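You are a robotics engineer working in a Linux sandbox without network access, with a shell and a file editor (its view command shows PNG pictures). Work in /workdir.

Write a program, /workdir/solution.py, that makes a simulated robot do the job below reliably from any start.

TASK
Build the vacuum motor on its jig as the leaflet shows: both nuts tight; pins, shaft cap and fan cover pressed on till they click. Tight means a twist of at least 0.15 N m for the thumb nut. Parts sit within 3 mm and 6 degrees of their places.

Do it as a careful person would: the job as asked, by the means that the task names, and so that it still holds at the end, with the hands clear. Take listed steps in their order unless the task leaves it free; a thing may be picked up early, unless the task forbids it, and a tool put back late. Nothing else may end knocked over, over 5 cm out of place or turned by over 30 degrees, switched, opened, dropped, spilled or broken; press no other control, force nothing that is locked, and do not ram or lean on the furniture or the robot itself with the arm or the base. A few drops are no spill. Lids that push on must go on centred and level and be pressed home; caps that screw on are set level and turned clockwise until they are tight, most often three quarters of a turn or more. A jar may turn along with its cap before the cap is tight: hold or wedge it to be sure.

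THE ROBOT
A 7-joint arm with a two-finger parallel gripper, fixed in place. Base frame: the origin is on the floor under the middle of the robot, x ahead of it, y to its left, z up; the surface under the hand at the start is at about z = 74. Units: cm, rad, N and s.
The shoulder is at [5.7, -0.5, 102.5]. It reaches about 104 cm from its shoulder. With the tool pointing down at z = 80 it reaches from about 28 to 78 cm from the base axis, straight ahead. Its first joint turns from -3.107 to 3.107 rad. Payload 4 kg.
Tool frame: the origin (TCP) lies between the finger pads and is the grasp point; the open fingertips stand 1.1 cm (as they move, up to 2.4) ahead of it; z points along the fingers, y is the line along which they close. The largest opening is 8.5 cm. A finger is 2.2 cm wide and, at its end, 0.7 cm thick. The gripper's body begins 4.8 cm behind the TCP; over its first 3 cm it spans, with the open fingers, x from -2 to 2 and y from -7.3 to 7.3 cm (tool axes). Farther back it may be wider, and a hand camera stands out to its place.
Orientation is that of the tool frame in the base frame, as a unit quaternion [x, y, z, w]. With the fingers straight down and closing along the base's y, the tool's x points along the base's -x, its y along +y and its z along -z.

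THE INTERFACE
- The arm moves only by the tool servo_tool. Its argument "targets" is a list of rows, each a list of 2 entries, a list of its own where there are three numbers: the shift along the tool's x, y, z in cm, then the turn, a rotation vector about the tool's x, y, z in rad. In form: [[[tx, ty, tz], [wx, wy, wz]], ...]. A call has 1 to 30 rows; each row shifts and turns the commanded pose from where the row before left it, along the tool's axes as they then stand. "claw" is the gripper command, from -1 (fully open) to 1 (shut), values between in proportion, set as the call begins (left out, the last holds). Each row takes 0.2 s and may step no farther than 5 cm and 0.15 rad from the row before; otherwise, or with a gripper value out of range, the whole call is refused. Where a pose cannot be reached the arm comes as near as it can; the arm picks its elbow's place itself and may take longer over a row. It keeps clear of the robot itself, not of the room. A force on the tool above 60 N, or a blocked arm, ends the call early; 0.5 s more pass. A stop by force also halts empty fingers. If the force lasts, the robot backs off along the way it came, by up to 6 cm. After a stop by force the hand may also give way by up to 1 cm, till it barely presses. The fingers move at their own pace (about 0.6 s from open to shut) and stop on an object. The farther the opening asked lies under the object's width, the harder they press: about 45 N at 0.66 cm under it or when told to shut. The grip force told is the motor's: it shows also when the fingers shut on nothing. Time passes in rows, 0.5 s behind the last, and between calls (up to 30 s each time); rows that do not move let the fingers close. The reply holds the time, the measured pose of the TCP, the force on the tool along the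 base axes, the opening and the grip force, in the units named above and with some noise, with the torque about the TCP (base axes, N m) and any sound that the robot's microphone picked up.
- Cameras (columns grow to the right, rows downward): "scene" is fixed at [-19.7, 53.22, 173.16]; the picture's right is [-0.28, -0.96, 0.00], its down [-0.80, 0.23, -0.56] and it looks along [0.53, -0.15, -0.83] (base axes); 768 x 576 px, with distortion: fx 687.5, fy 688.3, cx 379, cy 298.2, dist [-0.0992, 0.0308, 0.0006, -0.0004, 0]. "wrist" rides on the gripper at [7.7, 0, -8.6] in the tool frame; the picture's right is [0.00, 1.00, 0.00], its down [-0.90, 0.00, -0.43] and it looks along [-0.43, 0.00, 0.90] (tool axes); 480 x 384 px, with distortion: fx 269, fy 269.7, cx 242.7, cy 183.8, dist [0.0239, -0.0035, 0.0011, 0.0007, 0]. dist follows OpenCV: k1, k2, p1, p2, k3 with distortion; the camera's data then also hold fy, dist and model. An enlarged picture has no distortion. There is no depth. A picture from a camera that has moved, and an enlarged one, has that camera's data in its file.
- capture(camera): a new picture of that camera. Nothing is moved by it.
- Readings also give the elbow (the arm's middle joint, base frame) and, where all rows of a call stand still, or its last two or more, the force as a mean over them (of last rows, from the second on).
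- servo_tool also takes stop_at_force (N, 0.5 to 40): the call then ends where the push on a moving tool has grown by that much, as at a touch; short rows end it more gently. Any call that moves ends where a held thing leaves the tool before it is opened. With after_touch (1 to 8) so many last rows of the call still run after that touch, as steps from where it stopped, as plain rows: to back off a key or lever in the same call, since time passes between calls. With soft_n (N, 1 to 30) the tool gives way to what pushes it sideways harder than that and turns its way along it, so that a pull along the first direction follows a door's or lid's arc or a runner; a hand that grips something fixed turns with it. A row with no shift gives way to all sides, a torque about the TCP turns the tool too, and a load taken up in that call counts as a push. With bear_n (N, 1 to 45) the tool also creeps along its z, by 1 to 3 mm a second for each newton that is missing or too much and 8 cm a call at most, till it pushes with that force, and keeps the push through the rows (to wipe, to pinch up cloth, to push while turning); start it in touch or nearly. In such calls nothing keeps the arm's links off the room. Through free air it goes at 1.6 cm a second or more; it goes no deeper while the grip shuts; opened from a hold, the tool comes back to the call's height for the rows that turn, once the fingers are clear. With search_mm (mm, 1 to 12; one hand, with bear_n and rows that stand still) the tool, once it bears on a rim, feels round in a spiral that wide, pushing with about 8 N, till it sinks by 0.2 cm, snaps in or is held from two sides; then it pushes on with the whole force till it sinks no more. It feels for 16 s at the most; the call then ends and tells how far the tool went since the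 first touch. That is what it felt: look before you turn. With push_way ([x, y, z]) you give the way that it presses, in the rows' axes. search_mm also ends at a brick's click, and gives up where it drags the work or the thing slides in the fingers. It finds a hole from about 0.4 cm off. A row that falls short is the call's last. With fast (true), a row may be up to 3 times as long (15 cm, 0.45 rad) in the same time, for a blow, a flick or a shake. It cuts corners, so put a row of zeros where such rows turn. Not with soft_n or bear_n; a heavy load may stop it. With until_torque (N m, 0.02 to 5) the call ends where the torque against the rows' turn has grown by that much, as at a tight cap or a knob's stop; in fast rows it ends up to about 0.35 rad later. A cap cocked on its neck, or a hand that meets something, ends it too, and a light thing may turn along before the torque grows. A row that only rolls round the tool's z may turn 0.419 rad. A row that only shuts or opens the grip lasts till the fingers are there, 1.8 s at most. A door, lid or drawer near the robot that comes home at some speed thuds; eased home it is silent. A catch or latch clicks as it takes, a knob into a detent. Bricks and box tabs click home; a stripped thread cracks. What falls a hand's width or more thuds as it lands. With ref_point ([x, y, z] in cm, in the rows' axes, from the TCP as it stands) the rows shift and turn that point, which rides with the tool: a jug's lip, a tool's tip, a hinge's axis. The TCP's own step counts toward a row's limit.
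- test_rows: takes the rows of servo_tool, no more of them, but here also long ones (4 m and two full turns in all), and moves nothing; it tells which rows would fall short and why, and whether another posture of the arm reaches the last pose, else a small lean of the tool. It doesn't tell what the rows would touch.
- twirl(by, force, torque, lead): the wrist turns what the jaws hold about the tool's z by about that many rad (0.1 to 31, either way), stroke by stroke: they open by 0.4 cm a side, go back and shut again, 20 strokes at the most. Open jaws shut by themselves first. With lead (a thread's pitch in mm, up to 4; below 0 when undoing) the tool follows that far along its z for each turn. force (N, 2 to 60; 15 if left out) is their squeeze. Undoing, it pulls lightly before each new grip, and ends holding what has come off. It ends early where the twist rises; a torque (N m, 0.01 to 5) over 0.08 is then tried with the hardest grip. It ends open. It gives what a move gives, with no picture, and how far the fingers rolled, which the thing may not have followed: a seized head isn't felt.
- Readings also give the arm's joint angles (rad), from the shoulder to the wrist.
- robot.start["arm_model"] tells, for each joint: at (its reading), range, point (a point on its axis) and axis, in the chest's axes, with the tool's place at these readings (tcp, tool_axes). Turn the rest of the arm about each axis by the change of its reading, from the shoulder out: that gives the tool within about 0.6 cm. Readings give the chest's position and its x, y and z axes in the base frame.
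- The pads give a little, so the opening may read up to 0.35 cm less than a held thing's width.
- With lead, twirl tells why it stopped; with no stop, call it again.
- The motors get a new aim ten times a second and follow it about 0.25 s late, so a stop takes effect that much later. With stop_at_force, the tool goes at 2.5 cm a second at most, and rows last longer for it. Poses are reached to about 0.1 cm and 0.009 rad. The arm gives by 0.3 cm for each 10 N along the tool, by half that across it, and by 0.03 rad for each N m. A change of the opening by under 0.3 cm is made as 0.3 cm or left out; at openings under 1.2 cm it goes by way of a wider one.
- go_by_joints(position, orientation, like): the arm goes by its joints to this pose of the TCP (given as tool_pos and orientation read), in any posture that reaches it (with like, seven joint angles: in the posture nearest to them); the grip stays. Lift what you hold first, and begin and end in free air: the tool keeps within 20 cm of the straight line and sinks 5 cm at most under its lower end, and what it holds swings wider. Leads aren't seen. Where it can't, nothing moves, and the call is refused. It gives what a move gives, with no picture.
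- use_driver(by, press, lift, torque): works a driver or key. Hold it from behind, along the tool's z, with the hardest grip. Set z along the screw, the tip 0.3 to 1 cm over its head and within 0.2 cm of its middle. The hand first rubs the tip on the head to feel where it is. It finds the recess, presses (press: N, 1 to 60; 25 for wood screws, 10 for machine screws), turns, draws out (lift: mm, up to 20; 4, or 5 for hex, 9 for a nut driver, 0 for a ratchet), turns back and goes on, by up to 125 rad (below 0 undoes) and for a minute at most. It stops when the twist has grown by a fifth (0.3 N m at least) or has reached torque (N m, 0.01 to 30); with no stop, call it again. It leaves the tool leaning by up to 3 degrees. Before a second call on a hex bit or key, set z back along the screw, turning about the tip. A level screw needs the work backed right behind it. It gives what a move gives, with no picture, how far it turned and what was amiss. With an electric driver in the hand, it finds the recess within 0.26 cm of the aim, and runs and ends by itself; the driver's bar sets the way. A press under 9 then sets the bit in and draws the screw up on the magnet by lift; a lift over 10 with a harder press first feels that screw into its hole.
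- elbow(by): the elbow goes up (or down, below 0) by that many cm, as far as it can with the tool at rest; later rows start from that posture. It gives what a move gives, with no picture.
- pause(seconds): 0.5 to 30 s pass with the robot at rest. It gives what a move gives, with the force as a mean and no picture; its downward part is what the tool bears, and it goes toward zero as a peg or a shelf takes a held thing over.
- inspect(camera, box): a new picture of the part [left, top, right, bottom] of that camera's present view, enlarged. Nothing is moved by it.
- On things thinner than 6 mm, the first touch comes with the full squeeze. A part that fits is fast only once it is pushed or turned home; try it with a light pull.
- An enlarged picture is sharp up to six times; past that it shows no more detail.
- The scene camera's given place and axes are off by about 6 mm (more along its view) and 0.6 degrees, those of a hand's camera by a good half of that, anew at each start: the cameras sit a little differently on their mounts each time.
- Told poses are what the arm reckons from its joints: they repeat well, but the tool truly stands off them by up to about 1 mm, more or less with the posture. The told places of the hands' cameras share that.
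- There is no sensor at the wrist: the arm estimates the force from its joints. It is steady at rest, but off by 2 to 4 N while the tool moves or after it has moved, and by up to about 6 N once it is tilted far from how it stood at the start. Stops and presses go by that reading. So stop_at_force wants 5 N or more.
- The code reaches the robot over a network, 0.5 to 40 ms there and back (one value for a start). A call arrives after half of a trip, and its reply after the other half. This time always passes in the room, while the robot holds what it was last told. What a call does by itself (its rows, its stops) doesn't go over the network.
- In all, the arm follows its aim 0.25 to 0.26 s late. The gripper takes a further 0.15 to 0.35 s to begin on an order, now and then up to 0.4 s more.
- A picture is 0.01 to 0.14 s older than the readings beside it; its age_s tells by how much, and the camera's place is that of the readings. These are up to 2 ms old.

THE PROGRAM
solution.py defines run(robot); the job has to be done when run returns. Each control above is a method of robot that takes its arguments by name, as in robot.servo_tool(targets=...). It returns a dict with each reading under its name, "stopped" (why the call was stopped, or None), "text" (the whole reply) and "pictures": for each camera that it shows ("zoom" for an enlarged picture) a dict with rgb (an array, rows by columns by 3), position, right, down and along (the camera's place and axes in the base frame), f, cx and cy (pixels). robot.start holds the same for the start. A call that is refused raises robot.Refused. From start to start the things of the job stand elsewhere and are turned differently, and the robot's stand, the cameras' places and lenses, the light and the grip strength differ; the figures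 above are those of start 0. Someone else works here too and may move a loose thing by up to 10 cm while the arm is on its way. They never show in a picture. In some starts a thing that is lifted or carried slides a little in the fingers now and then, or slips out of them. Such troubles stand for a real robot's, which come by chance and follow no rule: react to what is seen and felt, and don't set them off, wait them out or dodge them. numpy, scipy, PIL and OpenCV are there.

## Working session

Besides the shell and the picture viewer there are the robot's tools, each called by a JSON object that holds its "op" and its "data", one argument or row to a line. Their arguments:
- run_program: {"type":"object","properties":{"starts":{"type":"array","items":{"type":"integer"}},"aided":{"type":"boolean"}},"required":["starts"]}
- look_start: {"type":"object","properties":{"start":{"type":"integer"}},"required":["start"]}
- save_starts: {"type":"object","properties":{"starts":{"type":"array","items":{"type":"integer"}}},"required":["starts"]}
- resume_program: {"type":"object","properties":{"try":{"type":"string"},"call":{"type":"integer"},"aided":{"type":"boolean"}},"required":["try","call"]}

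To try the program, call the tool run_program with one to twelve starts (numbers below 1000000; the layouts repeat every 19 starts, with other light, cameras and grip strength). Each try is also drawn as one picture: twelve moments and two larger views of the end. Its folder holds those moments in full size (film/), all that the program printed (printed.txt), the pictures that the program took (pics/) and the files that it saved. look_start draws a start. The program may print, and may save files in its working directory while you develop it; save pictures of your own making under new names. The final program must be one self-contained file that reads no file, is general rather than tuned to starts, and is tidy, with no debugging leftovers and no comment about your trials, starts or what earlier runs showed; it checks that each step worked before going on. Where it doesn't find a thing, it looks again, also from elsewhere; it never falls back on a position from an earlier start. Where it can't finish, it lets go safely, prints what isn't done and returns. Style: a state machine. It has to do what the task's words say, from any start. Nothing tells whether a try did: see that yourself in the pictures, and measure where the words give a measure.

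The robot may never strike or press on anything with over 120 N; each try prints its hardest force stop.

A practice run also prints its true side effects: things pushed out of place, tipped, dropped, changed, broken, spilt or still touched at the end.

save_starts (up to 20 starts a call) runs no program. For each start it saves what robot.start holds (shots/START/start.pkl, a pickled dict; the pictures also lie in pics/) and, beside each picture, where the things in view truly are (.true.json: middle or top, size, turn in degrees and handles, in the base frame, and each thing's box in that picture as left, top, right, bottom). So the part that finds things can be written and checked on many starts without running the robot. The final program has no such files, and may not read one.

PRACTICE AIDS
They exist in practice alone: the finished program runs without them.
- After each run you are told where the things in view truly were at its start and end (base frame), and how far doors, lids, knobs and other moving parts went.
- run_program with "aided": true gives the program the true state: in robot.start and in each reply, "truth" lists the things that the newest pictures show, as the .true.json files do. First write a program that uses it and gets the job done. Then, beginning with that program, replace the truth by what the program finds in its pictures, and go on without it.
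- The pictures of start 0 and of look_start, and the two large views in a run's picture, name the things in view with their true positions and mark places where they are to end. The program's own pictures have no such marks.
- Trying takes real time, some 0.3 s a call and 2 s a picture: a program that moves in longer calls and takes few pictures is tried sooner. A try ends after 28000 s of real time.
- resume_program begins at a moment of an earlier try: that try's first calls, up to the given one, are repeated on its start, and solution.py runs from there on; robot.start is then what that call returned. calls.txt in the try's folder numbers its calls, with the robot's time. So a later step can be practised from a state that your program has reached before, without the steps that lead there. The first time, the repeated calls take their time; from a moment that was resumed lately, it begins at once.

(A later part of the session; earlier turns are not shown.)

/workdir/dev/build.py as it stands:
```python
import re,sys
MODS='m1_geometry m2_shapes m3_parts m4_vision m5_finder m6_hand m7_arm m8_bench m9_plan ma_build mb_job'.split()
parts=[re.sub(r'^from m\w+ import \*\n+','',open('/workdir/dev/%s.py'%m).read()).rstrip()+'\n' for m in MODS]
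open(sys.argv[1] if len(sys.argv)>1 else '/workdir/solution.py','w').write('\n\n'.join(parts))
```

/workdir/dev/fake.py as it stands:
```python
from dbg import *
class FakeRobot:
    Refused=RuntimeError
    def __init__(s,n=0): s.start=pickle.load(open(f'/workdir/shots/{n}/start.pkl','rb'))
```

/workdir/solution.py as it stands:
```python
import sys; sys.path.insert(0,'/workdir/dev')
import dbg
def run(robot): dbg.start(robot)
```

```bash
cd /workdir/dev && cat mb_job.py
```

```text
from ma_build import *


# ---------------------------------------------------------------- the leaflet's steps

class Step:
    """One part to build in. place is its pose on the end frame; entry, caught, release and way are those of its Target.

    finish: what makes it fast: "press", "click" (pressed till it clicks) or "screw".
    """

    def __init__(self, name, kind, place, entry, caught, release=0.0, way=Z, finish=None):
        self.name, self.kind, self.place, self.way, self.finish = name, kind, place, way, finish
        self.entry, self.caught, self.release = entry, caught, release


HALF_TURN = spin(Z, np.pi)
STEPS = [
    Step("end frame", FRAME, shift(), 1.2, 0.7),
    Step("lower bearing", BEARING, shift(z=0.9), 0.7, 1.0, 0.68, finish="press"),
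    Step("stator", STATOR, shift(z=4.35), 6.6, 5.5),
    Step("rotor", ROTOR, shift(z=0.5), 8.5, 1.6),
    Step("first brush holder", HOLDER, shift(*PIN_HOLE, 2.36), 4.2, 1.5, way=X),
    Step("second brush holder", HOLDER, HALF_TURN @ shift(*PIN_HOLE, 2.36), 4.2, 1.5, way=X),
    Step("first lock pin", PIN, shift(*PIN_HOLE, 2.66), 1.5, 1.0, 0.55, finish="click"),
    Step("second lock pin", PIN, shift(*-PIN_HOLE, 2.66), 1.5, 1.0, 0.55, finish="click"),
    Step("fan bracket", BRACKET, shift(z=8.2), 4.6, 1.5),
    Step("upper bearing", BEARING, shift(z=10.5), 3.9, 3.5, 0.72, finish="press"),
    Step("first thumb nut", NUT, shift(*ROD, 10.29), 1.4, 0.9, 0.2, finish="screw"),
    Step("second thumb nut", NUT, shift(*-ROD, 10.29), 1.4, 0.9, 0.2, finish="screw"),
    Step("spacer", SPACER, shift(z=11.3), 3.1, 2.65),
    Step("impeller", IMPELLER, shift(z=12.3), 2.1, 1.5),
    Step("collar", COLLAR, shift(z=12.5), 1.9, 1.6, 1.55),
    Step("shaft cap", CAP, shift(z=13.42), 1.0, 0.65, 0.45, finish="click"),
    Step("fan cover", COVER, shift(z=10.0), 4.6, 0.8, 0.3, finish="click"),
    Step("inlet seal", SEAL, shift(z=14.38), 1.1, 1.1, 0.75, finish="press"),
]
MOST_SETBACKS, MOST_MOVES = 7, 14


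class BadHold(Trouble):
    """The part can't be put in as it sits in the fingers."""


class Job:
    """The state machine. Each state is a method that does its part and returns the next state; where something
    goes wrong, it raises Trouble, which leads to the state recover."""

    def __init__(self, robot):
        self.robot, self.arm = robot, Arm(robot)
        self.bench = Bench(self.arm)
        self.worker = Worker(self.arm, self.bench)
        self.todo = list(STEPS)
        self.in_the_way = []
        self.part = self.move = self.lost = self.trouble = None
        self.setbacks = self.moves = self.presses = self.clicks = 0
        self.surveyed = self.tight = False

    def run(self, state):
        while state:
            try:
                state = state()
            except (Trouble, self.robot.Refused, ArithmeticError, LookupError, ValueError, cv2.error) as trouble:
                print(f"{self.todo[0].name}: {trouble}")
                self.trouble, self.setbacks = trouble, self.setbacks + 1
                state = self.recover if self.setbacks < MOST_SETBACKS + 3 else None
        print("Not done: " + ", ".join(step.name for step in self.todo) if self.todo else "The motor is built.")

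    # ------------------------------------------------------------ what the states go by

    @property
    def base(self):
        """The things on which the present move puts its part."""
        if self.move.target.step:
            return self.bench.built or [self.bench.jig]
        return [self.bench.stand]

    def place_of(self, step):
        frame = self.bench.built[0].pose if self.bench.built else self.bench.jig.pose @ shift(z=PLATE_TOP)
        return frame @ step.place

    def target_for(self, part):
        """Where the part goes next: into the work, or first to where it stands the right way up."""
        kind, up = part.kind, part.pose[2, 2]
        if up > 0.8:
            step = next(step for step in self.todo if step.kind is kind)
            goals = [(self.place_of(step) @ own_turn, 0.0) for own_turn in turns_of(kind.period)]
            return Target(goals, GRIPS[kind][:1], step.way, step.entry, step.release, step.caught, step)
        if up > -0.5 and kind in (ROTOR, PIN):
            return self.socket(kind)
        return on_the_mat(self.bench, part, UPRIGHT if up > -0.5 else LYING)

    def socket(self, kind):
        """The target of standing the rotor or a pin in the stand, so that it can be taken from above."""
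        seats, entry, release = ([(*SOCKET, 0.42)], 2.8, 0.0) if kind is ROTOR else ([(*at, 1.65) for at in PIN_RESTS], 1.5, 0.8)
        seats = [self.bench.stand.pose @ shift(*seat) for seat in seats]
        others = [other for other in self.bench.loose if other is not self.part]
        goals = [(seat @ own_turn, 0.0) for seat in seats for own_turn in turns_of(0.0)
                 if gap_between(Thing(kind, seat), others, 0.2) >= 0.2]
        return Target(goals, GRIPS[kind][1:2], Z, entry, release, 1.0)

    def hinders(self, part):
        """Whether the part lies where the work will be, or would be hard to take once the work has grown."""
        bench, fixtures = self.bench, [thing for thing in self.bench.things() if thing not in self.bench.loose]
        work = [Thing(step.kind, self.place_of(step)) for step in STEPS]
        before = work[:max(k for k, step in enumerate(STEPS) if step.kind is part.kind)]
        return bool(before) and (gap_between(part, work, 1.5) < 1.5 or Planner(bench, part, fixtures + before).hardship()
                                 >= Planner(bench, part, fixtures).hardship() + 0.6)

    def next_move(self, planner, target):
        """The part's move to the target, or to a free place if it is in the way or goes on more easily from there."""
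        move = None if self.part in self.in_the_way else planner.best(target)
        if move is None or move.cost > (1.8 if target.step else 3.0 if target.entry else 4.0):
            halt, onward = planner.halt(target)
            if self.part in self.in_the_way or onward + 1.2 < (move.cost if move else np.inf):
                return halt
        return move

    def blocker(self, target):
        """The loose part that most likely keeps the present one from getting to the target."""
        bench, part = self.bench, self.part
        spots = np.array([part.middle] + [goal[:3, 3] for goal, _ in target.goals[:1]])
        near = sorted((other for other in bench.loose if other not in self.in_the_way + [part]),
                      key=lambda other: other.distance(spots).min())[:4]
        for gone in [[other] for other in near] + [near[:2], near]:
            planner = Planner(bench, part, [thing for thing in bench.things(but=part) if thing not in gone])
            if gone and self.next_move(planner, target):
                return gone[0]
        if part in self.in_the_way:
            self.in_the_way.remove(part)
        raise Trouble(f"there is no way to move the {part.kind.name}")

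    def lose(self, part):
        self.lost = part
        self.bench.lose(part)
        return self.search

    # ------------------------------------------------------------ the states

    def survey(self):
        """Finds the fixtures and the parts, and measures the camera against the jig."""
        bench, pictures = self.bench, []
        for offset in (0.0, 0.23):
            overview = self.arm.overview()
            if bench.leaflet is None:
                bench.find_leaflet(overview)
            bench.map_table(pictures + [overview])
            pictures += bench.sweep(offset)
            if not bench.find_fixtures(pictures):
                continue
            if self.arm.mounts is not None:
                bench.calibrate(pictures)
            bench.find_missing(pictures)
            if bench.leaflet and not bench.missing:
                break
        if not bench.find_fixtures(pictures):
            raise Trouble("the jig and its stand don't show")
        bench.map_table(pictures)
        self.in_the_way, self.surveyed = [part for part in bench.loose if self.hinders(part)], True
        return self.choose

    def choose(self):
        """Settles which part is handled next."""
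        bench, self.move = self.bench, None
        if not self.todo:
            return None
        self.in_the_way = [part for part in self.in_the_way if part in bench.loose]
        place = self.place_of(self.todo[0])
        parts = self.in_the_way[-1:] or [part for part in bench.loose if part.kind is self.todo[0].kind]
        if not parts:
            return self.search
        self.part = self.part if self.part in parts else min(parts, key=lambda part: apart(part.pose, place))
        return self.locate

    def locate(self):
        self.bench.merits.pop(self.part, None)
        if self.worker.locate(self.part):
            return self.plan
        self.bench.ghosts.append(self.part)
        return self.lose(self.part)

    def search(self):
        """Looks for a part that has gone: round where it was last, from several sides, then all over the bench."""
        bench, lost, self.lost = self.bench, self.lost, None
        kind = lost.kind if lost else self.todo[0].kind
        point, count = lost and np.append(lost.middle[:2], bench.floor), bench.missing.count(kind)
        looks = [(bench.look_round, point, *way) for way in ((0.0, 0.0), (1.5, 0.2), (-1.5, 0.2))] if lost else []
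        for look, *how in looks + [(bench.sweep, 0.16 * (self.setbacks % 3))]:
            known = list(bench.loose)
            bench.review(look(*how))
            if not bench.built:
                self.in_the_way += [part for part in bench.loose if part not in known and self.hinders(part)]
            if bench.missing.count(kind) < count:
                return self.choose
        bench.ghosts.clear()
        raise Trouble(f"the {kind.name} doesn't show anywhere")

    def plan(self):
        """Plans the part's next move: straight on, by way of a handier place, or after a neighbour has made room."""
        part, self.moves = self.part, self.moves + 1
        if self.moves > MOST_MOVES + 3 * len(self.bench.loose) * (not self.bench.built):
            return self.give_up
        target = self.target_for(part)
        move = self.next_move(Planner(self.bench, part, self.bench.things(but=part)), target)
        if move is None:
            self.in_the_way.append(self.blocker(target))
            return self.choose
        self.move, self.presses, self.tight, self.clicks = move, 0, False, self.arm.clicks
        return self.grasp

    def grasp(self):
        move = self.move
        self.worker.take(self.part, move.grasp)
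        height, aside, _ = offsets(self.part.pose, move.goal, move.target.way)
        if move.target.step and aside < 0.3 and -0.5 < height < move.target.entry - 0.3:
            return self.insert
        self.worker.lift()
        return self.carry

    def carry(self):
        """Takes the part over its goal, and looks there at both."""
        arm, bench, worker = self.arm, self.bench, self.worker
        for _ in range(3):
            move = self.move
            bench.travel(worker.hover(move.target, move.goal))
            borne, slid = worker.look_in_hand(self.part)
            if borne < LIKELY:
                raise BadHold(f"the {self.part.kind.name} doesn't show as it was taken")
            if not slid:
                break
            held = Grasp(move.grasp.grip, inverse(self.part.pose) @ arm.pose, 0.0)
            other = Planner(bench, self.part, bench.things(but=self.part)).best(move.target, held)
            if other is None:
                raise BadHold(f"the {self.part.kind.name} has slid too far in the fingers")
            move.grasp, move.goal = held, other.goal
        near = worker.tool_for(move.target, move.goal, move.target.entry + 2.0)
        if apart(arm.pose, near) > 1.0:
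            bench.travel(near)
        if move.target.entry:
            move.sighted = worker.sight(self.base, [arm.picture(Assembly(self.base).skin)])
        return self.insert

    def insert(self):
        move = self.move
        if not self.worker.insert(move.target, move.sighted @ move.goal):
            raise Trouble(f"the {self.part.kind.name} doesn't go in" if move.target.entry else "the place isn't free")
        return self.release

    def release(self):
        step = self.move.target.step
        if step and step.finish == "screw":
            self.tight = self.worker.screw(self.move.sighted @ self.move.goal)
            self.arm.rise(5.0)
        else:
            self.worker.let_go(self.move.grasp)
        if self.move.target.entry:
            return self.check
        self.part.pose = self.move.goal
        if self.part in self.in_the_way:
            self.in_the_way.remove(self.part)
        return self.choose

    def check(self):
        """Looks at how the part sits, and goes on, presses it, or takes it up again."""
        part, move, step = self.part, self.move, self.move.target.step
        motion, place = self.worker.examine(part, move.goal, move.target, self.base)
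        if place is None:
            self.setbacks += 1
            return self.lose(part)
        part.pose = inverse(motion) @ place
        if not step:
            part.pose = place
            return self.plan
        height, aside, tilt = offsets(part.pose @ pose(part.kind.middle), move.goal @ pose(part.kind.middle), step.way)
        self.follow(motion)
        if aside > 0.25 or tilt > 0.09:
            raise Trouble(f"the {part.kind.name} sits askew")
        if step.finish in ("press", "click"):
            silent = step.finish == "click" and self.arm.clicks == self.clicks
            if self.presses < 3 and (not self.presses or silent or height > 0.2):
                return self.press
        if height > 0.28 or (step.finish == "screw" and not self.tight):
            raise Trouble(f"the {part.kind.name} isn't home")
        return self.accept

    def follow(self, motion):
        """Takes over how far the work has shifted and turned within its play on the jig."""
        if self.bench.built:
            motion = shift(*motion[:2, 3]) @ spin(Z, heading(motion[:3, 0]))
            for thing in self.bench.built + [self.part]:
                thing.pose = motion @ thing.pose
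            self.move.goal = motion @ self.move.goal

    def press(self):
        self.presses += 1
        self.worker.press(self.part, self.move.goal, self.todo[0].finish == "click")
        return self.check

    def accept(self):
        bench, part, step = self.bench, self.part, self.todo.pop(0)
        off = inverse(self.move.goal) @ part.pose
        part.pose = self.move.goal @ (UPRIGHT if bench.built else shift(*off[:2, 3]) @ spin(Z, heading(off[:3, 0])))
        bench.loose.remove(part)
        bench.built.append(part)
        bench.shunned.clear()
        self.setbacks = self.moves = 0
        print(f"{step.name}: done")
        return self.choose

    def recover(self):
        """Gets the hand clear after a setback, and settles where to go on from."""
        arm, move, part = self.arm, self.move, self.part
        if move and not isinstance(self.trouble, Dropped):
            self.bench.shunned.append(arm.pose)
        if arm.held:
            height, aside, _ = offsets(part.pose, move.goal, move.target.way)
            if aside < 1.5 and height < move.target.entry + 1.0:
                arm.move(pose(move.goal[:3, :3] @ move.target.way * (move.target.entry + 1.5 - height)) @ arm.aim, 1.0, 1.0)
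            again = move.target.entry and self.setbacks % 3 and self.setbacks < MOST_SETBACKS
            return self.carry if again and not isinstance(self.trouble, BadHold) else self.put_down
        arm.rise(4.0)
        if self.setbacks >= MOST_SETBACKS:
            return self.give_up
        if not self.surveyed:
            return self.survey
        if isinstance(self.trouble, Dropped):
            self.bench.ghosts.clear()
            near = move.target.step and offsets(part.pose, move.goal, Z)[1] < 6
            return self.check if near else self.lose(part)
        return self.choose

    def put_down(self):
        """Sets the held part down where it can be taken afresh; where no such place can be reached, straight down."""
        bench, part = self.bench, self.part
        held = Grasp(self.move.grasp.grip, inverse(part.pose) @ self.arm.pose, 0.0)
        targets = ([self.socket(part.kind)] if part.kind in (ROTOR, PIN) else []) + [
            on_the_mat(bench, part, rest @ own_turn) for rest in part.kind.rests[:2]
            for own_turn in (turns_of(0.0, np.pi / 6) if abs(rest[2, 2]) < 0.5 else [UPRIGHT])]
        moves = [move for target in targets if (move := Planner(bench, part, bench.things(but=part)).best(target, held))]
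        if moves and self.setbacks <= MOST_SETBACKS:
            move = self.move = min(moves, key=lambda move: move.cost)
            bench.travel(self.worker.tool_for(move.target, move.goal, move.target.entry + 3.0))
            self.worker.insert(move.target, move.goal)
            place = move.goal
        else:
            self.arm.feel(-Z * (self.arm.pose[2, 3] - bench.floor), 8)
            place = part.pose
        self.worker.let_go(held)
        part.pose = place
        return self.give_up if self.setbacks >= MOST_SETBACKS else self.choose

    def give_up(self):
        self.arm.rise(6.0)
        return None


def run(robot):
    job = Job(robot)
    job.run(job.survey)
```

```bash
cd /workdir/dev && cat ma_build.py
```

```text
from m9_plan import *


# ---------------------------------------------------------------- the skills

SEEN = 0.35
ON_TABLE = np.array([0.4, 0.4, 0.04, 0.0, 0.0, 0.16])
ON_JIG = np.array([0.07, 0.07, 0.04, 0.0, 0.0, 0.01])
IN_PLACE = np.array([0.15, 0.15, 0.3, 0.04, 0.04, 0.03])
ASKEW = np.array([1.0, 1.0, 0.8, 0.15, 0.15, 0.15])
JUST_TAKEN = np.array([0.1, 0.06, 0.015, 0.0, 0.004, 0.01])
IN_HAND = np.array([0.06, 0.03, 0.015, 0.0, 0.02, 0.01])
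SLID = np.array([0.5, 0.05, 0.5, 0.03, 0.25, 0.12])
PRESS_FACES = {BEARING: (0.8, 1.3), PIN: (2.59, 0.0), CAP: (2.0, 0.0), COVER: (4.3, 4.9), SEAL: (0.95, 4.8)}
LOOKALIKES = {BRACKET: turns_of(0.0, np.pi / 6)[1:6], CAP: [shift(z=2.0) @ INVERTED],
              PIN: [shift(z=4.09) @ INVERTED]}
HARDEST_PRESS = 50.0
NUT_LEAD, NUT_TORQUE, NUT_WAIST = 0.8, 0.25, 1.05


class Worker:
    """Looks at, takes, puts in and fastens one part."""

    def __init__(self, arm, bench):
        self.arm, self.bench = arm, bench
        self.grip = self.tracing = None

    def locate(self, thing):
        """Looks at a loose part from close by, and if need be from another side; tells whether it is there."""
        outlooks = sorted(self.bench.outlooks(thing), key=lambda look: look[0] + 1.5 * angle_between(look[1], Z))
        aside = [look for look in outlooks if angle_between(look[1], outlooks[0][1]) > 0.35]
        for _, _, tool in outlooks[:1] + aside[:1]:
            self.bench.travel(tool)
            pictures, others = [self.arm.picture_of(thing, 1.5)], self.bench.things(but=thing)
            place, borne = fit(thing, pictures, ON_TABLE, others)
            for change in LOOKALIKES.get(thing.kind, ()):
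                other, better = fit(Thing(thing.kind, thing.pose @ change), pictures, ON_TABLE, others)
                place, borne = (other, better) if better > borne + 0.02 else (place, borne)
            if borne > SEEN:
                thing.pose = place
                return True
        return False

    def take(self, thing, grasp):
        arm, bench, name = self.arm, self.bench, thing.kind.name
        arm.open_to(grasp.opening)
        bench.travel(raised(thing.pose @ grasp.tool, 4.0))
        place, borne = fit(thing, [arm.picture_of(thing)], ON_TABLE * 0.4, bench.things())
        if borne < SEEN:
            raise Trouble(f"the {name} doesn't show under the fingers")
        thing.pose, goal = place, place @ grasp.tool
        if arm.move(shift(z=1.5) @ goal, within=0.5, stop_at_force=15) or arm.move(goal, 0.15, 0.5, stop_at_force=12):
            raise Trouble(f"the fingers met something on their way to the {name}")
        arm.open_to(0.0)
        aside = (inverse(arm.pose) @ thing.pose @ grasp.tool)[1, 3]
        thing.pose, self.grip = pose(-aside * arm.pose[:3, 1]) @ thing.pose, grasp.grip
        if not -0.38 < arm.opening - grasp.grip.width < 0.28 + 0.1 * grasp.grip.width or not self.trace(thing):
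            arm.open_to(grasp.opening)
            raise Trouble(f"the fingers did not get the {name}")
        arm.held, arm.held_width = thing, grasp.grip.width

    def lift(self):
        """Lifts the held part clear of what it lay on or stood in."""
        thing, others = self.arm.held, self.bench.things(but=self.arm.held)
        clear = (z for z in (3, 5, 8, 11, 14) if gap_between(Thing(thing.kind, shift(z=z) @ thing.pose), others, 1) > 0.3)
        self.arm.rise(next(clear, 3))

    def glance(self, thing):
        """A picture of the part in the fingers, the other things, the pads' pose, and that pose turned to the ray
        from the camera, along which the picture tells least."""
        picture, pads = self.arm.picture_of(thing, 1.2), self.arm.pose @ shift(z=tip_of(self.grip.width) - 0.6)
        ray = carry(inverse(pads), picture.eye[:3, 3])
        return picture, self.bench.things(but=thing), pads, pads @ spin(Y, np.arctan2(-ray[0], -ray[2]))

    def trace(self, thing):
        """Measures how the fingers have taken the part, and keeps how it looks there; tells whether it shows."""
        picture, others, _, along_ray = self.glance(thing)
        place, borne = fit(thing, [picture], ON_TABLE / 2, others)
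        if borne > max(fit(thing, [picture], JUST_TAKEN, others, along_ray)[1] + 0.15, 0.5):
            thing.pose = place
        thing.pose, borne = fit(thing, [picture], JUST_TAKEN + self.grip.play, others, along_ray)
        self.tracing = traced(thing, picture, others) if borne > SEEN else None
        return borne > SEEN

    def look_in_hand(self, thing):
        """Measures how the part sits in the fingers, going by how it looked when it was taken. Gives how well the
        picture bears that out, and whether the part has slid."""
        (picture, others, pads, along_ray), before = self.glance(thing), thing.pose
        near = fit(Thing(self.tracing, before), [picture], IN_HAND + self.grip.play, others, along_ray)
        far = fit(Thing(self.tracing, before), [picture], SLID + self.grip.play, others, pads)
        thing.pose, borne = far if far[1] > max(near[1] + 0.12, 0.45) else near
        change = step_of(inverse(pads) @ thing.pose @ inverse(before) @ pads)
        return borne, np.linalg.norm(change[:3]) > 0.3 or np.linalg.norm(change[3:]) > 0.1

    def sight(self, things, pictures):
        """The small motion that brings things which stand together in line with the pictures."""
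        others = [other for other in self.bench.things() if other not in things]
        motion, borne = fit(Thing(Assembly(things), np.eye(4)), pictures, ON_JIG, others)
        return motion if borne > SEEN else np.eye(4)

    def tool_for(self, target, goal, height):
        """The tool's pose that has the held part that far from its goal."""
        return goal @ pose(target.way * height) @ inverse(self.arm.held.pose) @ self.arm.pose

    def hover(self, target, goal):
        """The tool's pose that has the held part short of its goal, and so far that nothing hides it from the camera."""
        arm, others = self.arm, self.bench.things(but=self.arm.held)
        points = carry(inverse(arm.pose) @ arm.held.pose, self.tracing.edges[:, :3])
        near, *farther = (self.tool_for(target, goal, target.entry + more) for more in (2, 4, 6, 8, 11))
        tools = [near] + [tool for tool in farther if np.isfinite(awkwardness(tool))
                          and clearance(tool, arm.opening, others, self.bench.floor) > 0.3]
        return max(tools, key=lambda tool: min(in_sight(carry(tool, points), (tool @ arm.mount)[:3, 3], others).mean(), 0.9))

    def insert(self, target, goal):
        """Takes the held part in, feeling round for the way if it sticks; tells whether it may be let go."""
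        arm, way = self.arm, goal[:3, :3] @ target.way
        depth = target.entry - target.release
        end = target.release - 0.22 * (depth < 0.3) if target.release else -0.4
        enough = target.entry + 0.15 if depth < 0.3 else target.release + min(0.3, depth / 4)

        def height():
            return offsets(arm.held.pose, goal, target.way)[0]

        for above, pace in ((1.1, 0.6), (0.4, 0.4)):
            if height() > target.entry + above:
                arm.move(self.tool_for(target, goal, target.entry + above), pace=pace, stop_at_force=15)
        arm.run(straight_path(arm.aim, self.tool_for(target, goal, end), 0.3), stop_at_force=10)
        if not target.entry:
            return height() < 0.45
        for search in ({},) if depth < 0.5 else ({}, {"search_mm": 3}, {"search_mm": 5}):
            for _ in range(3):
                before = height()
                if before > enough:
                    arm.bear(-way, 12, 0.4 if search else 1.0, **search)
                if height() > before - 0.15:
                    break
                if height() > enough:
                    arm.feel(way * (end - height()), 10, 0.3)
        return height() < max(enough, target.caught) and offsets(arm.held.pose, goal, target.way)[1] < 0.8

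    def let_go(self, grasp):
        self.arm.open_to(grasp.let_go)
        self.arm.move(raised(self.arm.aim, 4.0), within=1.0, pace=1.5)

    def screw(self, goal):
        """Takes the nut that stands on its rod afresh from straight above and runs it down; tells whether it is
        tight, so that a second try turns it no farther."""
        arm, height = self.arm, np.clip(offsets(self.arm.held.pose, goal, Z)[0], 0.05, 0.4)
        arm.open_to(self.grip.width + 0.9)
        upright = between(arm.aim[:3, 2], -Z) @ arm.aim[:3, :3]
        tool = pose(goal[:3, 3] + Z * (height + NUT_WAIST + tip_of(self.grip.width)), upright)
        arm.move(shift(z=1.0) @ tool, pace=0.5, stop_at_force=12)
        arm.move(tool, 0.12, 0.4, stop_at_force=12)
        for _ in range(7):
            reply = arm.note(arm.robot.twirl(by=31.0, lead=NUT_LEAD, torque=NUT_TORQUE))
            if "torque" in (reply["stopped"] or "") and reply["fingers rolled"] < 0.5:
                return True
            if arm.opening < self.grip.width / 2:
                break
        return False

    def press(self, thing, goal, clicks):
        """Presses the part down with the fingertips, harder and harder, till it clicks or sits and sinks no more."""
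        arm, bench, (face, opening) = self.arm, self.bench, PRESS_FACES[thing.kind]
        point, others, heard = carry(goal, Z * face), bench.things(but=thing), arm.clicks
        tools = [pose(point + Z * tip_of(opening), hand_axes(heading(point - SHOULDER) + yaw))
                 for yaw in np.linspace(-2.4, 2.4, 49)]
        tool = max(tools, key=lambda tool: min(clearance(shift(z=z) @ tool, opening, others, bench.floor, 0.5)
                                               for z in (0.3, 2, 5)) - 0.3 * awkwardness(tool))
        over = max(thing.pose[2, 3] - goal[2, 3], 0) + 0.7
        arm.open_to(opening)
        bench.travel(shift(z=over + 4) @ tool)
        arm.move(shift(z=over + 0.7) @ tool, stop_at_force=10)
        arm.move(shift(z=over) @ tool, pace=0.4, stop_at_force=10)
        arm.feel(-Z * (over + 0.4), 8, 0.3)
        heights, pushed = [np.inf, np.inf], np.zeros(3)
        for _ in range(18):
            off, force = arm.pose[:3, 3] - tool[:3, 3], np.array(arm.reply["wrist_force"])
            heights.append(off[2])
            seated = not clicks and heights[-1] < 0.22 and heights[-3] - heights[-1] < 0.06
            if seated or arm.clicks > heard or force[2] > HARDEST_PRESS:
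                break
            way = (0.015 * force - 0.5 * off) * [1, 1, 0] - 0.3 * Z
            if arm.creep(way)["stopped"]:
                pushed = np.zeros(3)
                break
            pushed = pushed + way
        arm.creep(0.6 * Z - pushed, 0.5)
        arm.open_to(opening + 0.6)
        arm.rise(3.0)

    def examine(self, thing, goal, target, base):
        """Looks at a part that was put on base, from two sides. Gives the motion that brings base in line with the
        pictures, and the part's pose in them; None for that where it doesn't show near its goal."""
        bench, pictures = self.bench, []
        outlooks = bench.outlooks(thing)
        pairs = [(a[0] + b[0] - 1.5 * min(angle_between(a[1], b[1]), 0.75), a[2], b[2]) for a in outlooks for b in outlooks]
        for tool in sorted(min(pairs, key=lambda pair: pair[0])[1:], key=lambda tool: apart(tool, self.arm.pose)):
            bench.travel(tool)
            pictures.append(self.arm.picture_of(thing, max(4.5 - thing.kind.radius, 1.0)))
        motion, others = self.sight(base, pictures), bench.things(but=thing)
        guesses = [Thing(thing.kind, motion @ goal @ pose(target.way * height))
                   for height in np.linspace(0, target.entry, 2 + int(target.entry))]
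        fits = [fit(guess, pictures, IN_PLACE, others) for guess in guesses]
        if max(borne for _, borne in fits) < 0.5:
            fits += [fit(Thing(thing.kind, fit(guess, pictures, ASKEW, others)[0]), pictures, IN_PLACE, others)
                     for guess in guesses]
        place, borne = max(fits, key=lambda pair: pair[1])
        return motion, place if borne > SEEN else None
```

```bash
cd /workdir/dev && cat m9_plan.py; cat dbg.py; nproc; free -g
```

```text
from m8_bench import *


# ---------------------------------------------------------------- how each part can be held

class Grip:
    """A way to hold a part. The pads close along y of frame and touch the patch that xs and zs span in it.

    lowest: how far down the upright part the fingertips may reach where it is built in; None for a grip that only
    serves to move it. flat: the pads meet faces that lie one way only, not a cylinder round the part's axis.
    hub: the part is wider farther down, so that lowest holds wherever it is put.
    play: how far the part may hang askew between the pads.
    """

    def __init__(self, width, xs, zs, lowest=None, frame=UPRIGHT, flat=False, hub=False, play=0.01):
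        self.width, self.lowest, self.frame, self.flat, self.hub = width, lowest, frame, flat, hub
        self.play = np.array([0, 0, 0, play, 0, 0])
        self.patch = np.array([(x, 0, z) for x in np.unique(np.linspace(*xs, 5)) for z in np.linspace(*zs, 7)])


ENDWISE, CROSSWISE = spin(X, np.pi / 2), spin(Z, np.pi / 2)
GRIPS = {
    FRAME: [Grip(2.08, (3.3, 5.4), (1.8, 4.1), 1.0, flat=True, hub=True)],
    BEARING: [Grip(2.47, (0, 0), (0.05, 0.75), 0.05)],
    STATOR: [Grip(5.8, (-1.5, 1.5), (1.3, 3.7), 1.0, CROSSWISE, flat=True), Grip(6.45, (0, 0), (3.85, 4.55), flat=True)],
    ROTOR: [Grip(0.8, (0, 0), (11.8, 13.7), 11.0), Grip(3.96, (0, 0), (4.7, 7.4), 3.7)],
    HOLDER: [Grip(2.0, (1.3, 2.3), (0.1, 1.3), 1.05, flat=True), Grip(1.4, (-1.2, -0.4), (0.1, 1.3), flat=True),
             Grip(1.4, (-2.6, -1.8), (0.1, 1.3), flat=True),
             Grip(5.8, (-0.5, 0.5), (0.3, 1.1), None, shift(-0.5) @ CROSSWISE, flat=True)],
    PIN: [Grip(1.17, (0, 0), (1.7, 2.55), 1.62), Grip(1.17, (0, 0), (1.6, 2.55), 0.85),
          Grip(2.6, (0, 0), (-0.1, 0.1), None, shift(z=1.3) @ ENDWISE)],
    BRACKET: [Grip(3.54, (0, 0), (2.2, 2.9), 2.25, hub=True)],
    NUT: [Grip(2.14, (0, 0), (0.9, 1.6), 1.1)],
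    SPACER: [Grip(1.7, (0, 0), (0.1, 0.9), 0.2)],
    IMPELLER: [Grip(3.56, (0, 0), (1.2, 2.05), 1.2, hub=True)],
    COLLAR: [Grip(1.48, (0, 0), (0.3, 0.85), 0.45, hub=True)],
    CAP: [Grip(1.4, (0, 0), (0.8, 1.8), 0.7), Grip(2.0, (-0.4, 0.4), (-0.4, 0.4), None, shift(z=1.0) @ ENDWISE)],
    COVER: [Grip(4.34, (0, 0), (4.5, 5.4), 4.45, hub=True)],
    SEAL: [Grip(0.92, (0, 0), (0.1, 0.9), 0.5, shift(y=2.42), play=0.08)],
}


class Target:
    """Where a part is to go next. goals are pairs of a pose and its cost; way is the side from which the part comes,
    in its own axes. entry: how far from the goal it meets what takes it, 0 on the mat. release: how far from the goal
    the fingers let it go. caught: from how near the goal it stays where it is if they let it go early.
    step: the leaflet's step, if the part is built in there."""

    def __init__(self, goals, grips, way=Z, entry=0.0, release=0.0, caught=0.0, step=None):
        self.goals, self.grips, self.way, self.step = goals, grips, way, step
        self.entry, self.release, self.caught = entry, release, caught


class Grasp:
    """A grip with the tool's pose on the part; the fingers come to it by spare wider than the part."""

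    def __init__(self, grip, tool, cost, spare=1.0):
        self.grip, self.tool, self.cost = grip, tool, cost
        self.opening = min(grip.width + spare, WIDEST)
        self.let_go = max(grip.width + 0.5, 1.3)


class Move:
    """A part's way from where it lies to one of a target's goals."""

    def __init__(self, thing, grasp, target, goal, cost):
        self.thing, self.grasp, self.target, self.goal, self.cost = thing, grasp, target, goal, cost
        self.sighted = np.eye(4)


def turns_of(period, step=np.pi / 12):
    """The turns about z by multiples of the period, or in small steps all round where there is none."""
    return [spin(Z, angle) for angle in np.arange(0, 2 * np.pi - 0.01, period or step)]


def pad_seats(grip, frame, axes, limits, cramped):
    """Where the TCP goes so that the pads bear best on the patch, and how well they do (0 to 1); with cramped, the
    best for each of several shifts to the side.

    Each limit is a direction and the least level along it that the fingertips may reach."""
    patch, tip = carry(frame, grip.patch), tip_of(grip.width)
    middle = patch.mean(0)
    flat = (patch - middle) @ axes
    x, depth = (grid.ravel() for grid in np.meshgrid(np.arange(-1.5, 1.51, 0.05), np.arange(-0.4, 2.0, 0.05)))
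    offsets = np.column_stack([x, np.zeros_like(x), tip - depth])
    corners = np.vstack([tip_corners(grip.width), tip_corners(min(grip.width + 1.0, WIDEST))])
    allowed = np.ones(len(x), bool)
    for way, least in limits:
        allowed &= middle @ way + (corners @ axes.T @ way).min() - offsets @ axes.T @ way >= least
    x, depth, offsets = x[allowed], depth[allowed], offsets[allowed]
    within = np.minimum(PAD - np.abs(x[:, None] + flat[:, 0]), depth[:, None] - flat[:, 2])
    bite = np.sqrt(np.clip(within / 0.6, 0, 1)).mean(1)
    merit = bite - 0.02 * np.abs(x) - 0.01 * depth
    for aim in (-1.0, -0.75, -0.5, 0.0, 0.5, 0.75, 1.0) if cramped else (None,):
        if len(merit):
            best = np.argmax(merit - np.abs(x - aim) * 10 if cramped else merit)
            if bite[best] > 0.12:
                yield middle - axes @ offsets[best], bite[best]


def awkwardness(tool):
    """A cost for the hand's tilt and for a strained posture; endless where the arm can't be there."""
    tilt = np.arccos(np.clip(-tool[2, 2], -1, 1))
    if tilt > 1.35:
        return np.inf
    joints = joints_for(tool)
    strain = 0.08 * joints[6] ** 2 + 0.5 * max(0.4 - joints[5], 0) + 2 * max(joints[3] - 2.1, joints[5] - 1.45, 0)
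    return tilt ** 2 + strain if slack(joints) >= 0 else np.inf


def grip_axes(thing, target):
    """The grips of the target, each with its frame on the thing, the hand's axes and a cost."""
    axis = thing.pose[:3, :3] @ target.way
    for grip in target.grips:
        rolls = (0.0, -0.25, 0.25) if grip.flat and not target.entry else (0.0,)
        for own_turn in turns_of(thing.kind.period * grip.flat):
            frame = thing.pose @ own_turn @ grip.frame
            slope = abs(frame[2, 1])
            pitches = np.radians(np.arange(0, 360, 15)) if slope < 0.55 else ()
            for roll, pitch, flip in product(rolls, pitches, (0.0, np.pi) if grip.flat else (0.0,)):
                axes = frame[:3, :3] @ turn(Y * pitch) @ turn(Z * flip) @ turn(X * roll)
                if -axes[2, 2] > 0.22 and axes[:, 2] @ axis < 0.01:
                    yield grip, frame, axes, 12 * abs(roll) + 1.5 * slope + 0.5 * (grip.lowest is None)


def grasps_of(thing, target, cramped=False):
    """All the ways to take the thing where it lies that also let it be put at the target; with cramped, also those
    that hold it off the pads' middle or come to it with less to spare."""
    floor, axis = thing.skin[:, 2].min(), thing.pose[:3, :3] @ target.way
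    for grip, frame, axes, cost in grip_axes(thing, target):
        lowest = grip.lowest if target.entry or grip.hub else (thing.kind.skin @ target.way).min() + 0.1
        limits = [(Z, floor + 0.08), (axis, thing.pose[:3, 3] @ axis + lowest)]
        for place, bite in pad_seats(grip, frame, axes, limits, cramped):
            for spare in (1.0, 0.5) if cramped else (1.0,):
                yield Grasp(grip, inverse(thing.pose) @ pose(place, axes), cost + 0.8 * (1 - bite) + 1 - spare, spare)


class Planner:
    """Weighs the ways to move one thing among the others."""

    def __init__(self, bench, thing, others):
        self.bench, self.thing, self.others, self.known = bench, thing, others, {}

    def strain(self, tool):
        """A cost for the arm's posture, and for a pose at which something has gone wrong before."""
        key = tuple(np.round(tool[:3].ravel(), 1) + 0.0)
            self.known[key] = awkwardness(tool) + sum(0.4 + 1.5 * (np.abs(old - tool)[:3, :3].max() < 0.45)
                                                      for old in self.bench.shunned if apart(old, tool) < 3)

    def crowding(self, tool, grip, opening, steps, things):
        """A cost for coming near things at that pose and on the way to it."""
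        key = (grip, opening, len(things), *np.round(tool[:3].ravel(), 1) + 0.0)
            gap = clearance(tool, grip.width, self.others, self.bench.floor, 0.4)
            for step in steps:
                if gap > 0.06:
                    gap = min(gap, clearance(pose(step) @ tool, opening, things, self.bench.floor, 0.4))
            self.known[key] = 3 * (0.4 - gap) if gap > 0.06 else np.inf

    def taking(self, grasp):
        return self.crowding(self.thing.pose @ grasp.tool, grasp.grip, grasp.opening, [0 * Z, 1.5 * Z, 4 * Z],
                             self.others + [self.thing])

    def putting(self, grasp, target, goal):
        back = goal[:3, :3] @ target.way * (target.entry - target.release + 1.0)
        return self.crowding(goal @ pose(target.way * target.release) @ grasp.tool, grasp.grip, grasp.let_go,
                             [0 * Z, back / 2, back, 4 * Z], self.others)

    def best(self, target, held=None, cramped=False):
        """The best move to the target, or None; held is the grasp where the fingers have the thing already."""
        choices, short = [], pose(target.way * target.release)
        for grasp in [held] if held else grasps_of(self.thing, target, cramped):
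            first = 0.0 if held else grasp.cost + self.strain(self.thing.pose @ grasp.tool)
            if np.isfinite(first):
                choices += [(first + cost + self.strain(goal @ short @ grasp.tool), grasp, goal)
                            for goal, cost in target.goals]
        best, least = None, np.inf
        for cost, grasp, goal in sorted(choices, key=lambda choice: choice[0]):
            if cost >= least:
                break
            cost += 0.0 if held else self.taking(grasp)
            if cost < least:
                cost += self.putting(grasp, target, goal)
            if cost < least:
                best, least = Move(self.thing, grasp, target, goal, cost), cost
        return best

    def hardship(self):
        """The cost of the easiest way to pick the thing up."""
        thing, least = self.thing, np.inf
        grasps = grasps_of(thing, Target([], GRIPS[thing.kind], thing.pose[2, :3]))
        costs = [(grasp.cost + self.strain(thing.pose @ grasp.tool), grasp) for grasp in grasps]
        for cost, grasp in sorted(costs, key=lambda pair: pair[0]):
            if cost < least:
                least = min(least, cost + self.taking(grasp))
        return least

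    def halt(self, target):
        """The best move of the thing, as it lies, to a free place from which it can go on to the target, or None;
        and the cost of going on from there."""
        thing, known = self.thing, {}

        def onward(goal):
            axis = goal[:3, 2] if thing.kind.period == 0 else goal[:3, :2].ravel()
            key = (*np.round(carry(goal, thing.kind.middle)), *np.round(axis, 1) + 0.0)
            if key not in known:
                move = Planner(self.bench, Thing(thing.kind, goal), self.others).best(target)
                known[key] = move.cost if move else np.inf
            return known[key]

        halt = on_the_mat(self.bench, thing, thing.pose)
        halt.goals = [(goal, cost + 2 * min(onward(goal), 8.0)) for goal, cost in halt.goals]
        move = self.best(halt) or self.best(halt, cramped=True)
        return move, onward(move.goal) if move else np.inf


def free_spots(bench, thing, count=4):
    """Places on the mat, handy to the arm and with room round them, other than where the thing lies."""
    cells = CELLS[::3, ::3].reshape(-1, 3)
    reach = np.linalg.norm((cells - SHOULDER)[:, :2], axis=1)
    size = np.linalg.norm((thing.skin - thing.middle)[:, :2], axis=1).max()
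    edge = ndimage.distance_transform_edt(bench.table)[::3, ::3].ravel() * MAP_CELL - size
    usable = (reach > 40) & (reach < 70) & (edge > 3) & (np.linalg.norm(cells - thing.middle, axis=1) > 5)
    usable &= np.abs(heading((cells - SHOULDER).T)) < FARTHEST_LEFT
    cells, reach, room = cells[usable], reach[usable], edge[usable]
    for other in bench.things(but=thing):
        room = np.minimum(room, np.min([other.distance(cells + Z * z) for z in (0.5, 1.7, 5.0)], axis=0) - size)
    costs = (0.25 * np.maximum(6 - room, 0) + ((reach - 54) / 16) ** 2
             + 0.1 * np.maximum(20 + size - np.linalg.norm(cells - bench.jig.middle, axis=1), 0)
             + np.linalg.norm(cells - thing.middle, axis=1) / 100)
    spots = []
    for k in np.argsort(costs):
        if room[k] > 1.2 and all(np.linalg.norm(cells[k] - spot) > 6 for spot, _ in spots):
            spots.append((np.append(cells[k, :2], bench.floor), costs[k]))
        if len(spots) == count:
            break
    return spots


def on_the_mat(bench, thing, rest):
    """The target of putting the thing down somewhere free, to lie as in the pose rest."""
    rest = thing.kind.settled(pose(axes=rest[:3, :3]))
    goals = [(pose(spot) @ yaw @ rest, cost) for spot, cost in free_spots(bench, thing)
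             for yaw in turns_of(0.0, np.pi / 6)]
    return Target(goals, GRIPS[thing.kind], rest[2, :3])
"""development hooks: logging, pickling, drawing"""
import sys,os,time,pickle,copyreg,json
sys.path.insert(0,'/workdir/dev')
import m3_parts as P3, m4_vision as V, m6_hand as H
from m8_bench import *
np.set_printoptions(suppress=True,precision=3,linewidth=200)
KINDS={k.name:k for k in vars(P3).values() if isinstance(k,Kind)}
def _kind(n,o=None): return KINDS[n] if o is None else hand_kind(o)
def _red(k):
    if k.name=='hand': return _kind,('hand',round(float(2*(k.solids[1].middle[1]-k.solids[1].half[1])),1))
    if k is not KINDS[k.name]: return _trace,(k.name,k.edges)
    return _kind,(k.name,)
def _trace(n,e):
    k=Kind.__new__(Kind); k.__dict__.update(KINDS[n].__dict__); k.edges=e; k.barrels=[]; return k
Kind.__copy__=lambda k:_trace(k.name,k.edges)
copyreg.pickle(Kind,_red)
def _pic(d,eye,hand): return Picture(d,eye,hand)
copyreg.pickle(Picture,lambda p:(_pic,({'rgb':p.rgb,'f':p.f,'cx':p.centre[0],'cy':p.centre[1]},p.eye,p.hand)))
def log(*a):
    with open('log.txt','a') as f: print(*a,file=f)
def overlay(p,things,others=(),gamma=.8,col=(255,0,255)):
    im=np.ascontiguousarray((255*(p.rgb[...,::-1]/255.)**gamma).astype(np.uint8))
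    for t in things:
        E=shown_edges(t,p,others)
        for u in p.project(carry(t.pose,E[:,:3])): cv2.circle(im,(int(round(u[0]*8)),int(round(u[1]*8))),8,col,-1,cv2.LINE_AA,3)
    return im
def pstr(T): return '%s yaw %.1f tilt %.1f'%(T[:3,3].round(3),np.degrees(heading(T[:3,0])),np.degrees(angle_between(T[:3,2],Z)))
NAMES={FRAME:'end frame',STATOR:'wound stator',ROTOR:'wound rotor',BRACKET:'fan bracket',SPACER:'shaft spacer',IMPELLER:'fan impeller',COLLAR:'flanged collar',SEAL:'inlet seal',BEARING:'motor bearing',HOLDER:'brush holder',CAP:'shaft cap',COVER:'fan cover',PIN:'lock pin',NUT:'thumb nut'}
class Spy:
    """logs every call"""
    def __init__(s,robot,n=0): s.r=robot; s.n=n; s.start=robot.start; s.Refused=robot.Refused
    def __getattr__(s,name):
        f=getattr(s.r,name)
        def g(**k):
            try: r=f(**k)
            except Exception as e:
                log('#%d+'%s.n,name,'REFUSED',e,{a:np.round(b,2).tolist() for a,b in k.items() if a!='targets'}); raise
            s.n+=1
            if name not in('inspect','capture'):
                o={a:(np.round(b,2).tolist() if not isinstance(b,(bool,str)) else b) for a,b in k.items() if a not in('targets','orientation','position')}
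                known=('stopped','text','time','tool_pos','orientation','wrist_force','wrist_torque','opening','grip_force','joint angles','elbow','pictures','truth','stops so far','mean force','chest position','chest axes',"joints allow a turn about the tool's z of")
                if 'tool_pos' in r:
                    log('#%d'%s.n,name[:5],len(k.get('targets',[])),o or '','t',r['time'],r['tool_pos'],'F',r['wrist_force'],'o',r['opening'],'q',np.round(r['joint angles'],1).tolist() if r['stopped'] or name[0]=='g' else '',r['stopped'] or '',{a:b for a,b in r.items() if a not in known} or '')
                else: log('#%d'%s.n,name,r['text'])
                if name=='twirl' or 'bear_n' in k: log('   TEXT',' / '.join(l for l in r['text'].split('\n') if not l.startswith(('time','tool_pos','orientation','joint','elbow','chest','opening'))))
            return r
        return g
import ma_build as MA, m8_bench as MB, mb_job as MJ, gzip, traceback
from mb_job import *
Assembly.name='work'
def _step(n): return [s for s in STEPS if s.name==n][0]
copyreg.pickle(Step,lambda s:(_step,(s.name,)))
def _grip(n,k): return GRIPS[KINDS[n]][k]
copyreg.pickle(Grip,lambda g:(_grip,[(k.name,v.index(g)) for k,v in GRIPS.items() if g in v][0]))
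def _jpic(j,f,c,eye,hand): return Picture({'rgb':cv2.imdecode(j,1),'f':f,'cx':c[0],'cy':c[1]},eye,hand)
copyreg.pickle(Picture,lambda p:(_jpic,(cv2.imencode('.jpg',p.rgb,[1,96,cv2.IMWRITE_JPEG_SAMPLING_FACTOR,cv2.IMWRITE_JPEG_SAMPLING_FACTOR_444])[1],p.f,p.centre,p.eye,p.hand)))
_fit=V.fit; SHOT=[0]; SPY=[None]; JOB=[None]
def spyfit(thing,pictures,spread,others=(),about=None,**k):
    r=_fit(thing,pictures,spread,others,about,**k); SHOT[0]+=1; n='f%04d_%03d'%(SPY[0].n if SPY[0] else 0,SHOT[0]%1000)
    ab=pose(thing.middle) if about is None else about; who=sys._getframe(1).f_code.co_name
    log('FIT',n,who,thing.kind.name,'step',step_of(inverse(ab)@r[0]@inverse(thing.pose)@ab),'borne %.2f'%r[1],pstr(r[0]))
    os.makedirs('fits',exist_ok=True)
    pickle.dump((thing,pictures,spread,others,about,r),open('fits/%s.pkl'%n,'wb'))
    return r
def save(job,name):
    arm=job.arm; r=arm.robot; arm.robot=job.robot=None; lens=arm.lens; arm.lens=dict(lens,rgb=np.zeros((384,480,0),np.uint8)); rep=arm.reply; arm.reply={k:v for k,v in rep.items() if k!='pictures'}
    os.makedirs('states',exist_ok=True)
    pickle.dump((job,r.n,name),gzip.open('states/%04d_%s.pkl'%(r.n,name),'wb',1)); arm.robot=job.robot=r; arm.lens=lens; arm.reply=rep
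def load(f):
    r=pickle.load(gzip.open(f,'rb')); r[0].bench.__dict__.setdefault('merits',{}); return r
STATES='survey choose locate search plan grasp carry insert release check press accept recover put_down give_up'.split()
def hook():
    MA.fit=spyfit
    def wrap_state(name):
        f=getattr(Job,name)
        def g(job):
            t=time.process_time()
            log('STATE',name,'#%d'%job.robot.n,'[%s]'%(job.todo[0].name if job.todo else ''),job.part and job.part.kind.name,str(job.trouble) if name=='recover' else '')
            if name not in('survey','locate','accept','release'): save(job,name)
            r=f(job); m=job.move
            if name=='plan' and r==job.grasp:
                T=m.thing.pose@m.grasp.tool; G=m.goal@m.grasp.tool
                log('PLAN',m.thing.kind.name,'->',m.target.step.name if m.target.step else 'socket' if m.target.entry else 'mat','cost %.2f'%m.cost,'w %.2f'%m.grasp.grip.width,'tilts %.0f %.0f'%tuple(np.degrees(np.arccos(-A[2,2].clip(-1,1))) for A in (T,G)),m.thing.middle.round(1),m.goal[:3,3].round(1),'cpu %.1f'%(time.process_time()-t))
            if name=='survey':
                b=job.bench; log('SURVEY jig',pstr(b.jig.pose),'err',step_of(job.arm.mount_error),'missing',[k.name for k in b.missing],'way',[p.kind.name for p in job.in_the_way],'leaf',b.leaflet and pstr(b.leaflet.pose),'cpu %.1f'%(time.process_time()-t))
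            if name=='check' and job.part in job.bench.loose: log('CHECK',m.target.step.name if m.target.step else 'stand','h %.2f aside %.2f tilt %.3f'%offsets(job.part.pose,m.goal,m.target.way),r.__name__)
            if name=='insert': log('INSERTED h %.2f aside %.2f tilt %.3f'%offsets(job.part.pose,m.sighted@m.goal,m.target.way))
            return r
        g.__name__=name; setattr(Job,name,g)
    for n in STATES: wrap_state(n)
    fm=Bench.find_missing
    def find_missing(b,pictures,*a,**k):
        os.makedirs('fits',exist_ok=True); pickle.dump((pictures,b.things(),b.missing,b.floor),open('fits/find%04d.pkl'%SPY[0].n,'wb')); old=list(b.loose); t=time.process_time()
        fm(b,pictures,*a,**k); log('FOUND',[(t.kind.name,t.middle.round(1).tolist(),round(t.pose[2,2],1)) for t in b.loose if t not in old][:4],'missing',[k.name for k in b.missing],'cpu %.1f'%(time.process_time()-t))
    Bench.find_missing=find_missing
    MJ.print=lambda *a:log('SAY',*a)
def start(robot,resume=None,until=None):
    hook()
    if resume:
        job,n,name=load(resume); job.robot=job.arm.robot=SPY[0]=Spy(robot,n)
    else:
        SPY[0]=Spy(robot); job=Job(SPY[0]); name='survey'
    if until:
        acc=Job.accept
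        def accept(j):
            r=acc(j); return None if len(j.bench.built)>=until else r
        Job.accept=accept
    try: job.run(getattr(job,name))
    except Exception: log('CRASH',traceback.format_exc()); raise
2
               total        used        free      shared  buff/cache   available
Mem:               3           0           3           0           0           3
Swap:              0           0           0
```

```bash
cd /workdir/dev && time timeout 500 ./py dry.py 3 2>&1 | tail -5; python build.py /tmp/sol_test.py && python -m pyflakes /tmp/sol_test.py 2>&1 | head; wc /tmp/sol_test.py
```

```text
3 cpu 150 bad [] missing [] way ['inlet seal', 'bearing', 'lock pin'] | lock pin->mat c8.2 g0.96 w1.2/2.2 t15/15 cpu55 | bearing->mat c1.6 g0.35 w2.5/3.5 t0/0 cpu1 | inlet seal->mat c4.3 g0.38 w0.9/1.9 t30/30 cpu2 | bearing->work c2.5 g0.39 w2.5/3.5 t45/45 cpu16 | fan cover->mat c4.5 g0.28 w4.3/5.3 t60/60 cpu1 | The motor is built.
python3.13: No module named pyflakes
  2095  12959 106954 /tmp/sol_test.py
real	2m32.589s
user	2m30.383s
sys	0m0.116s
```

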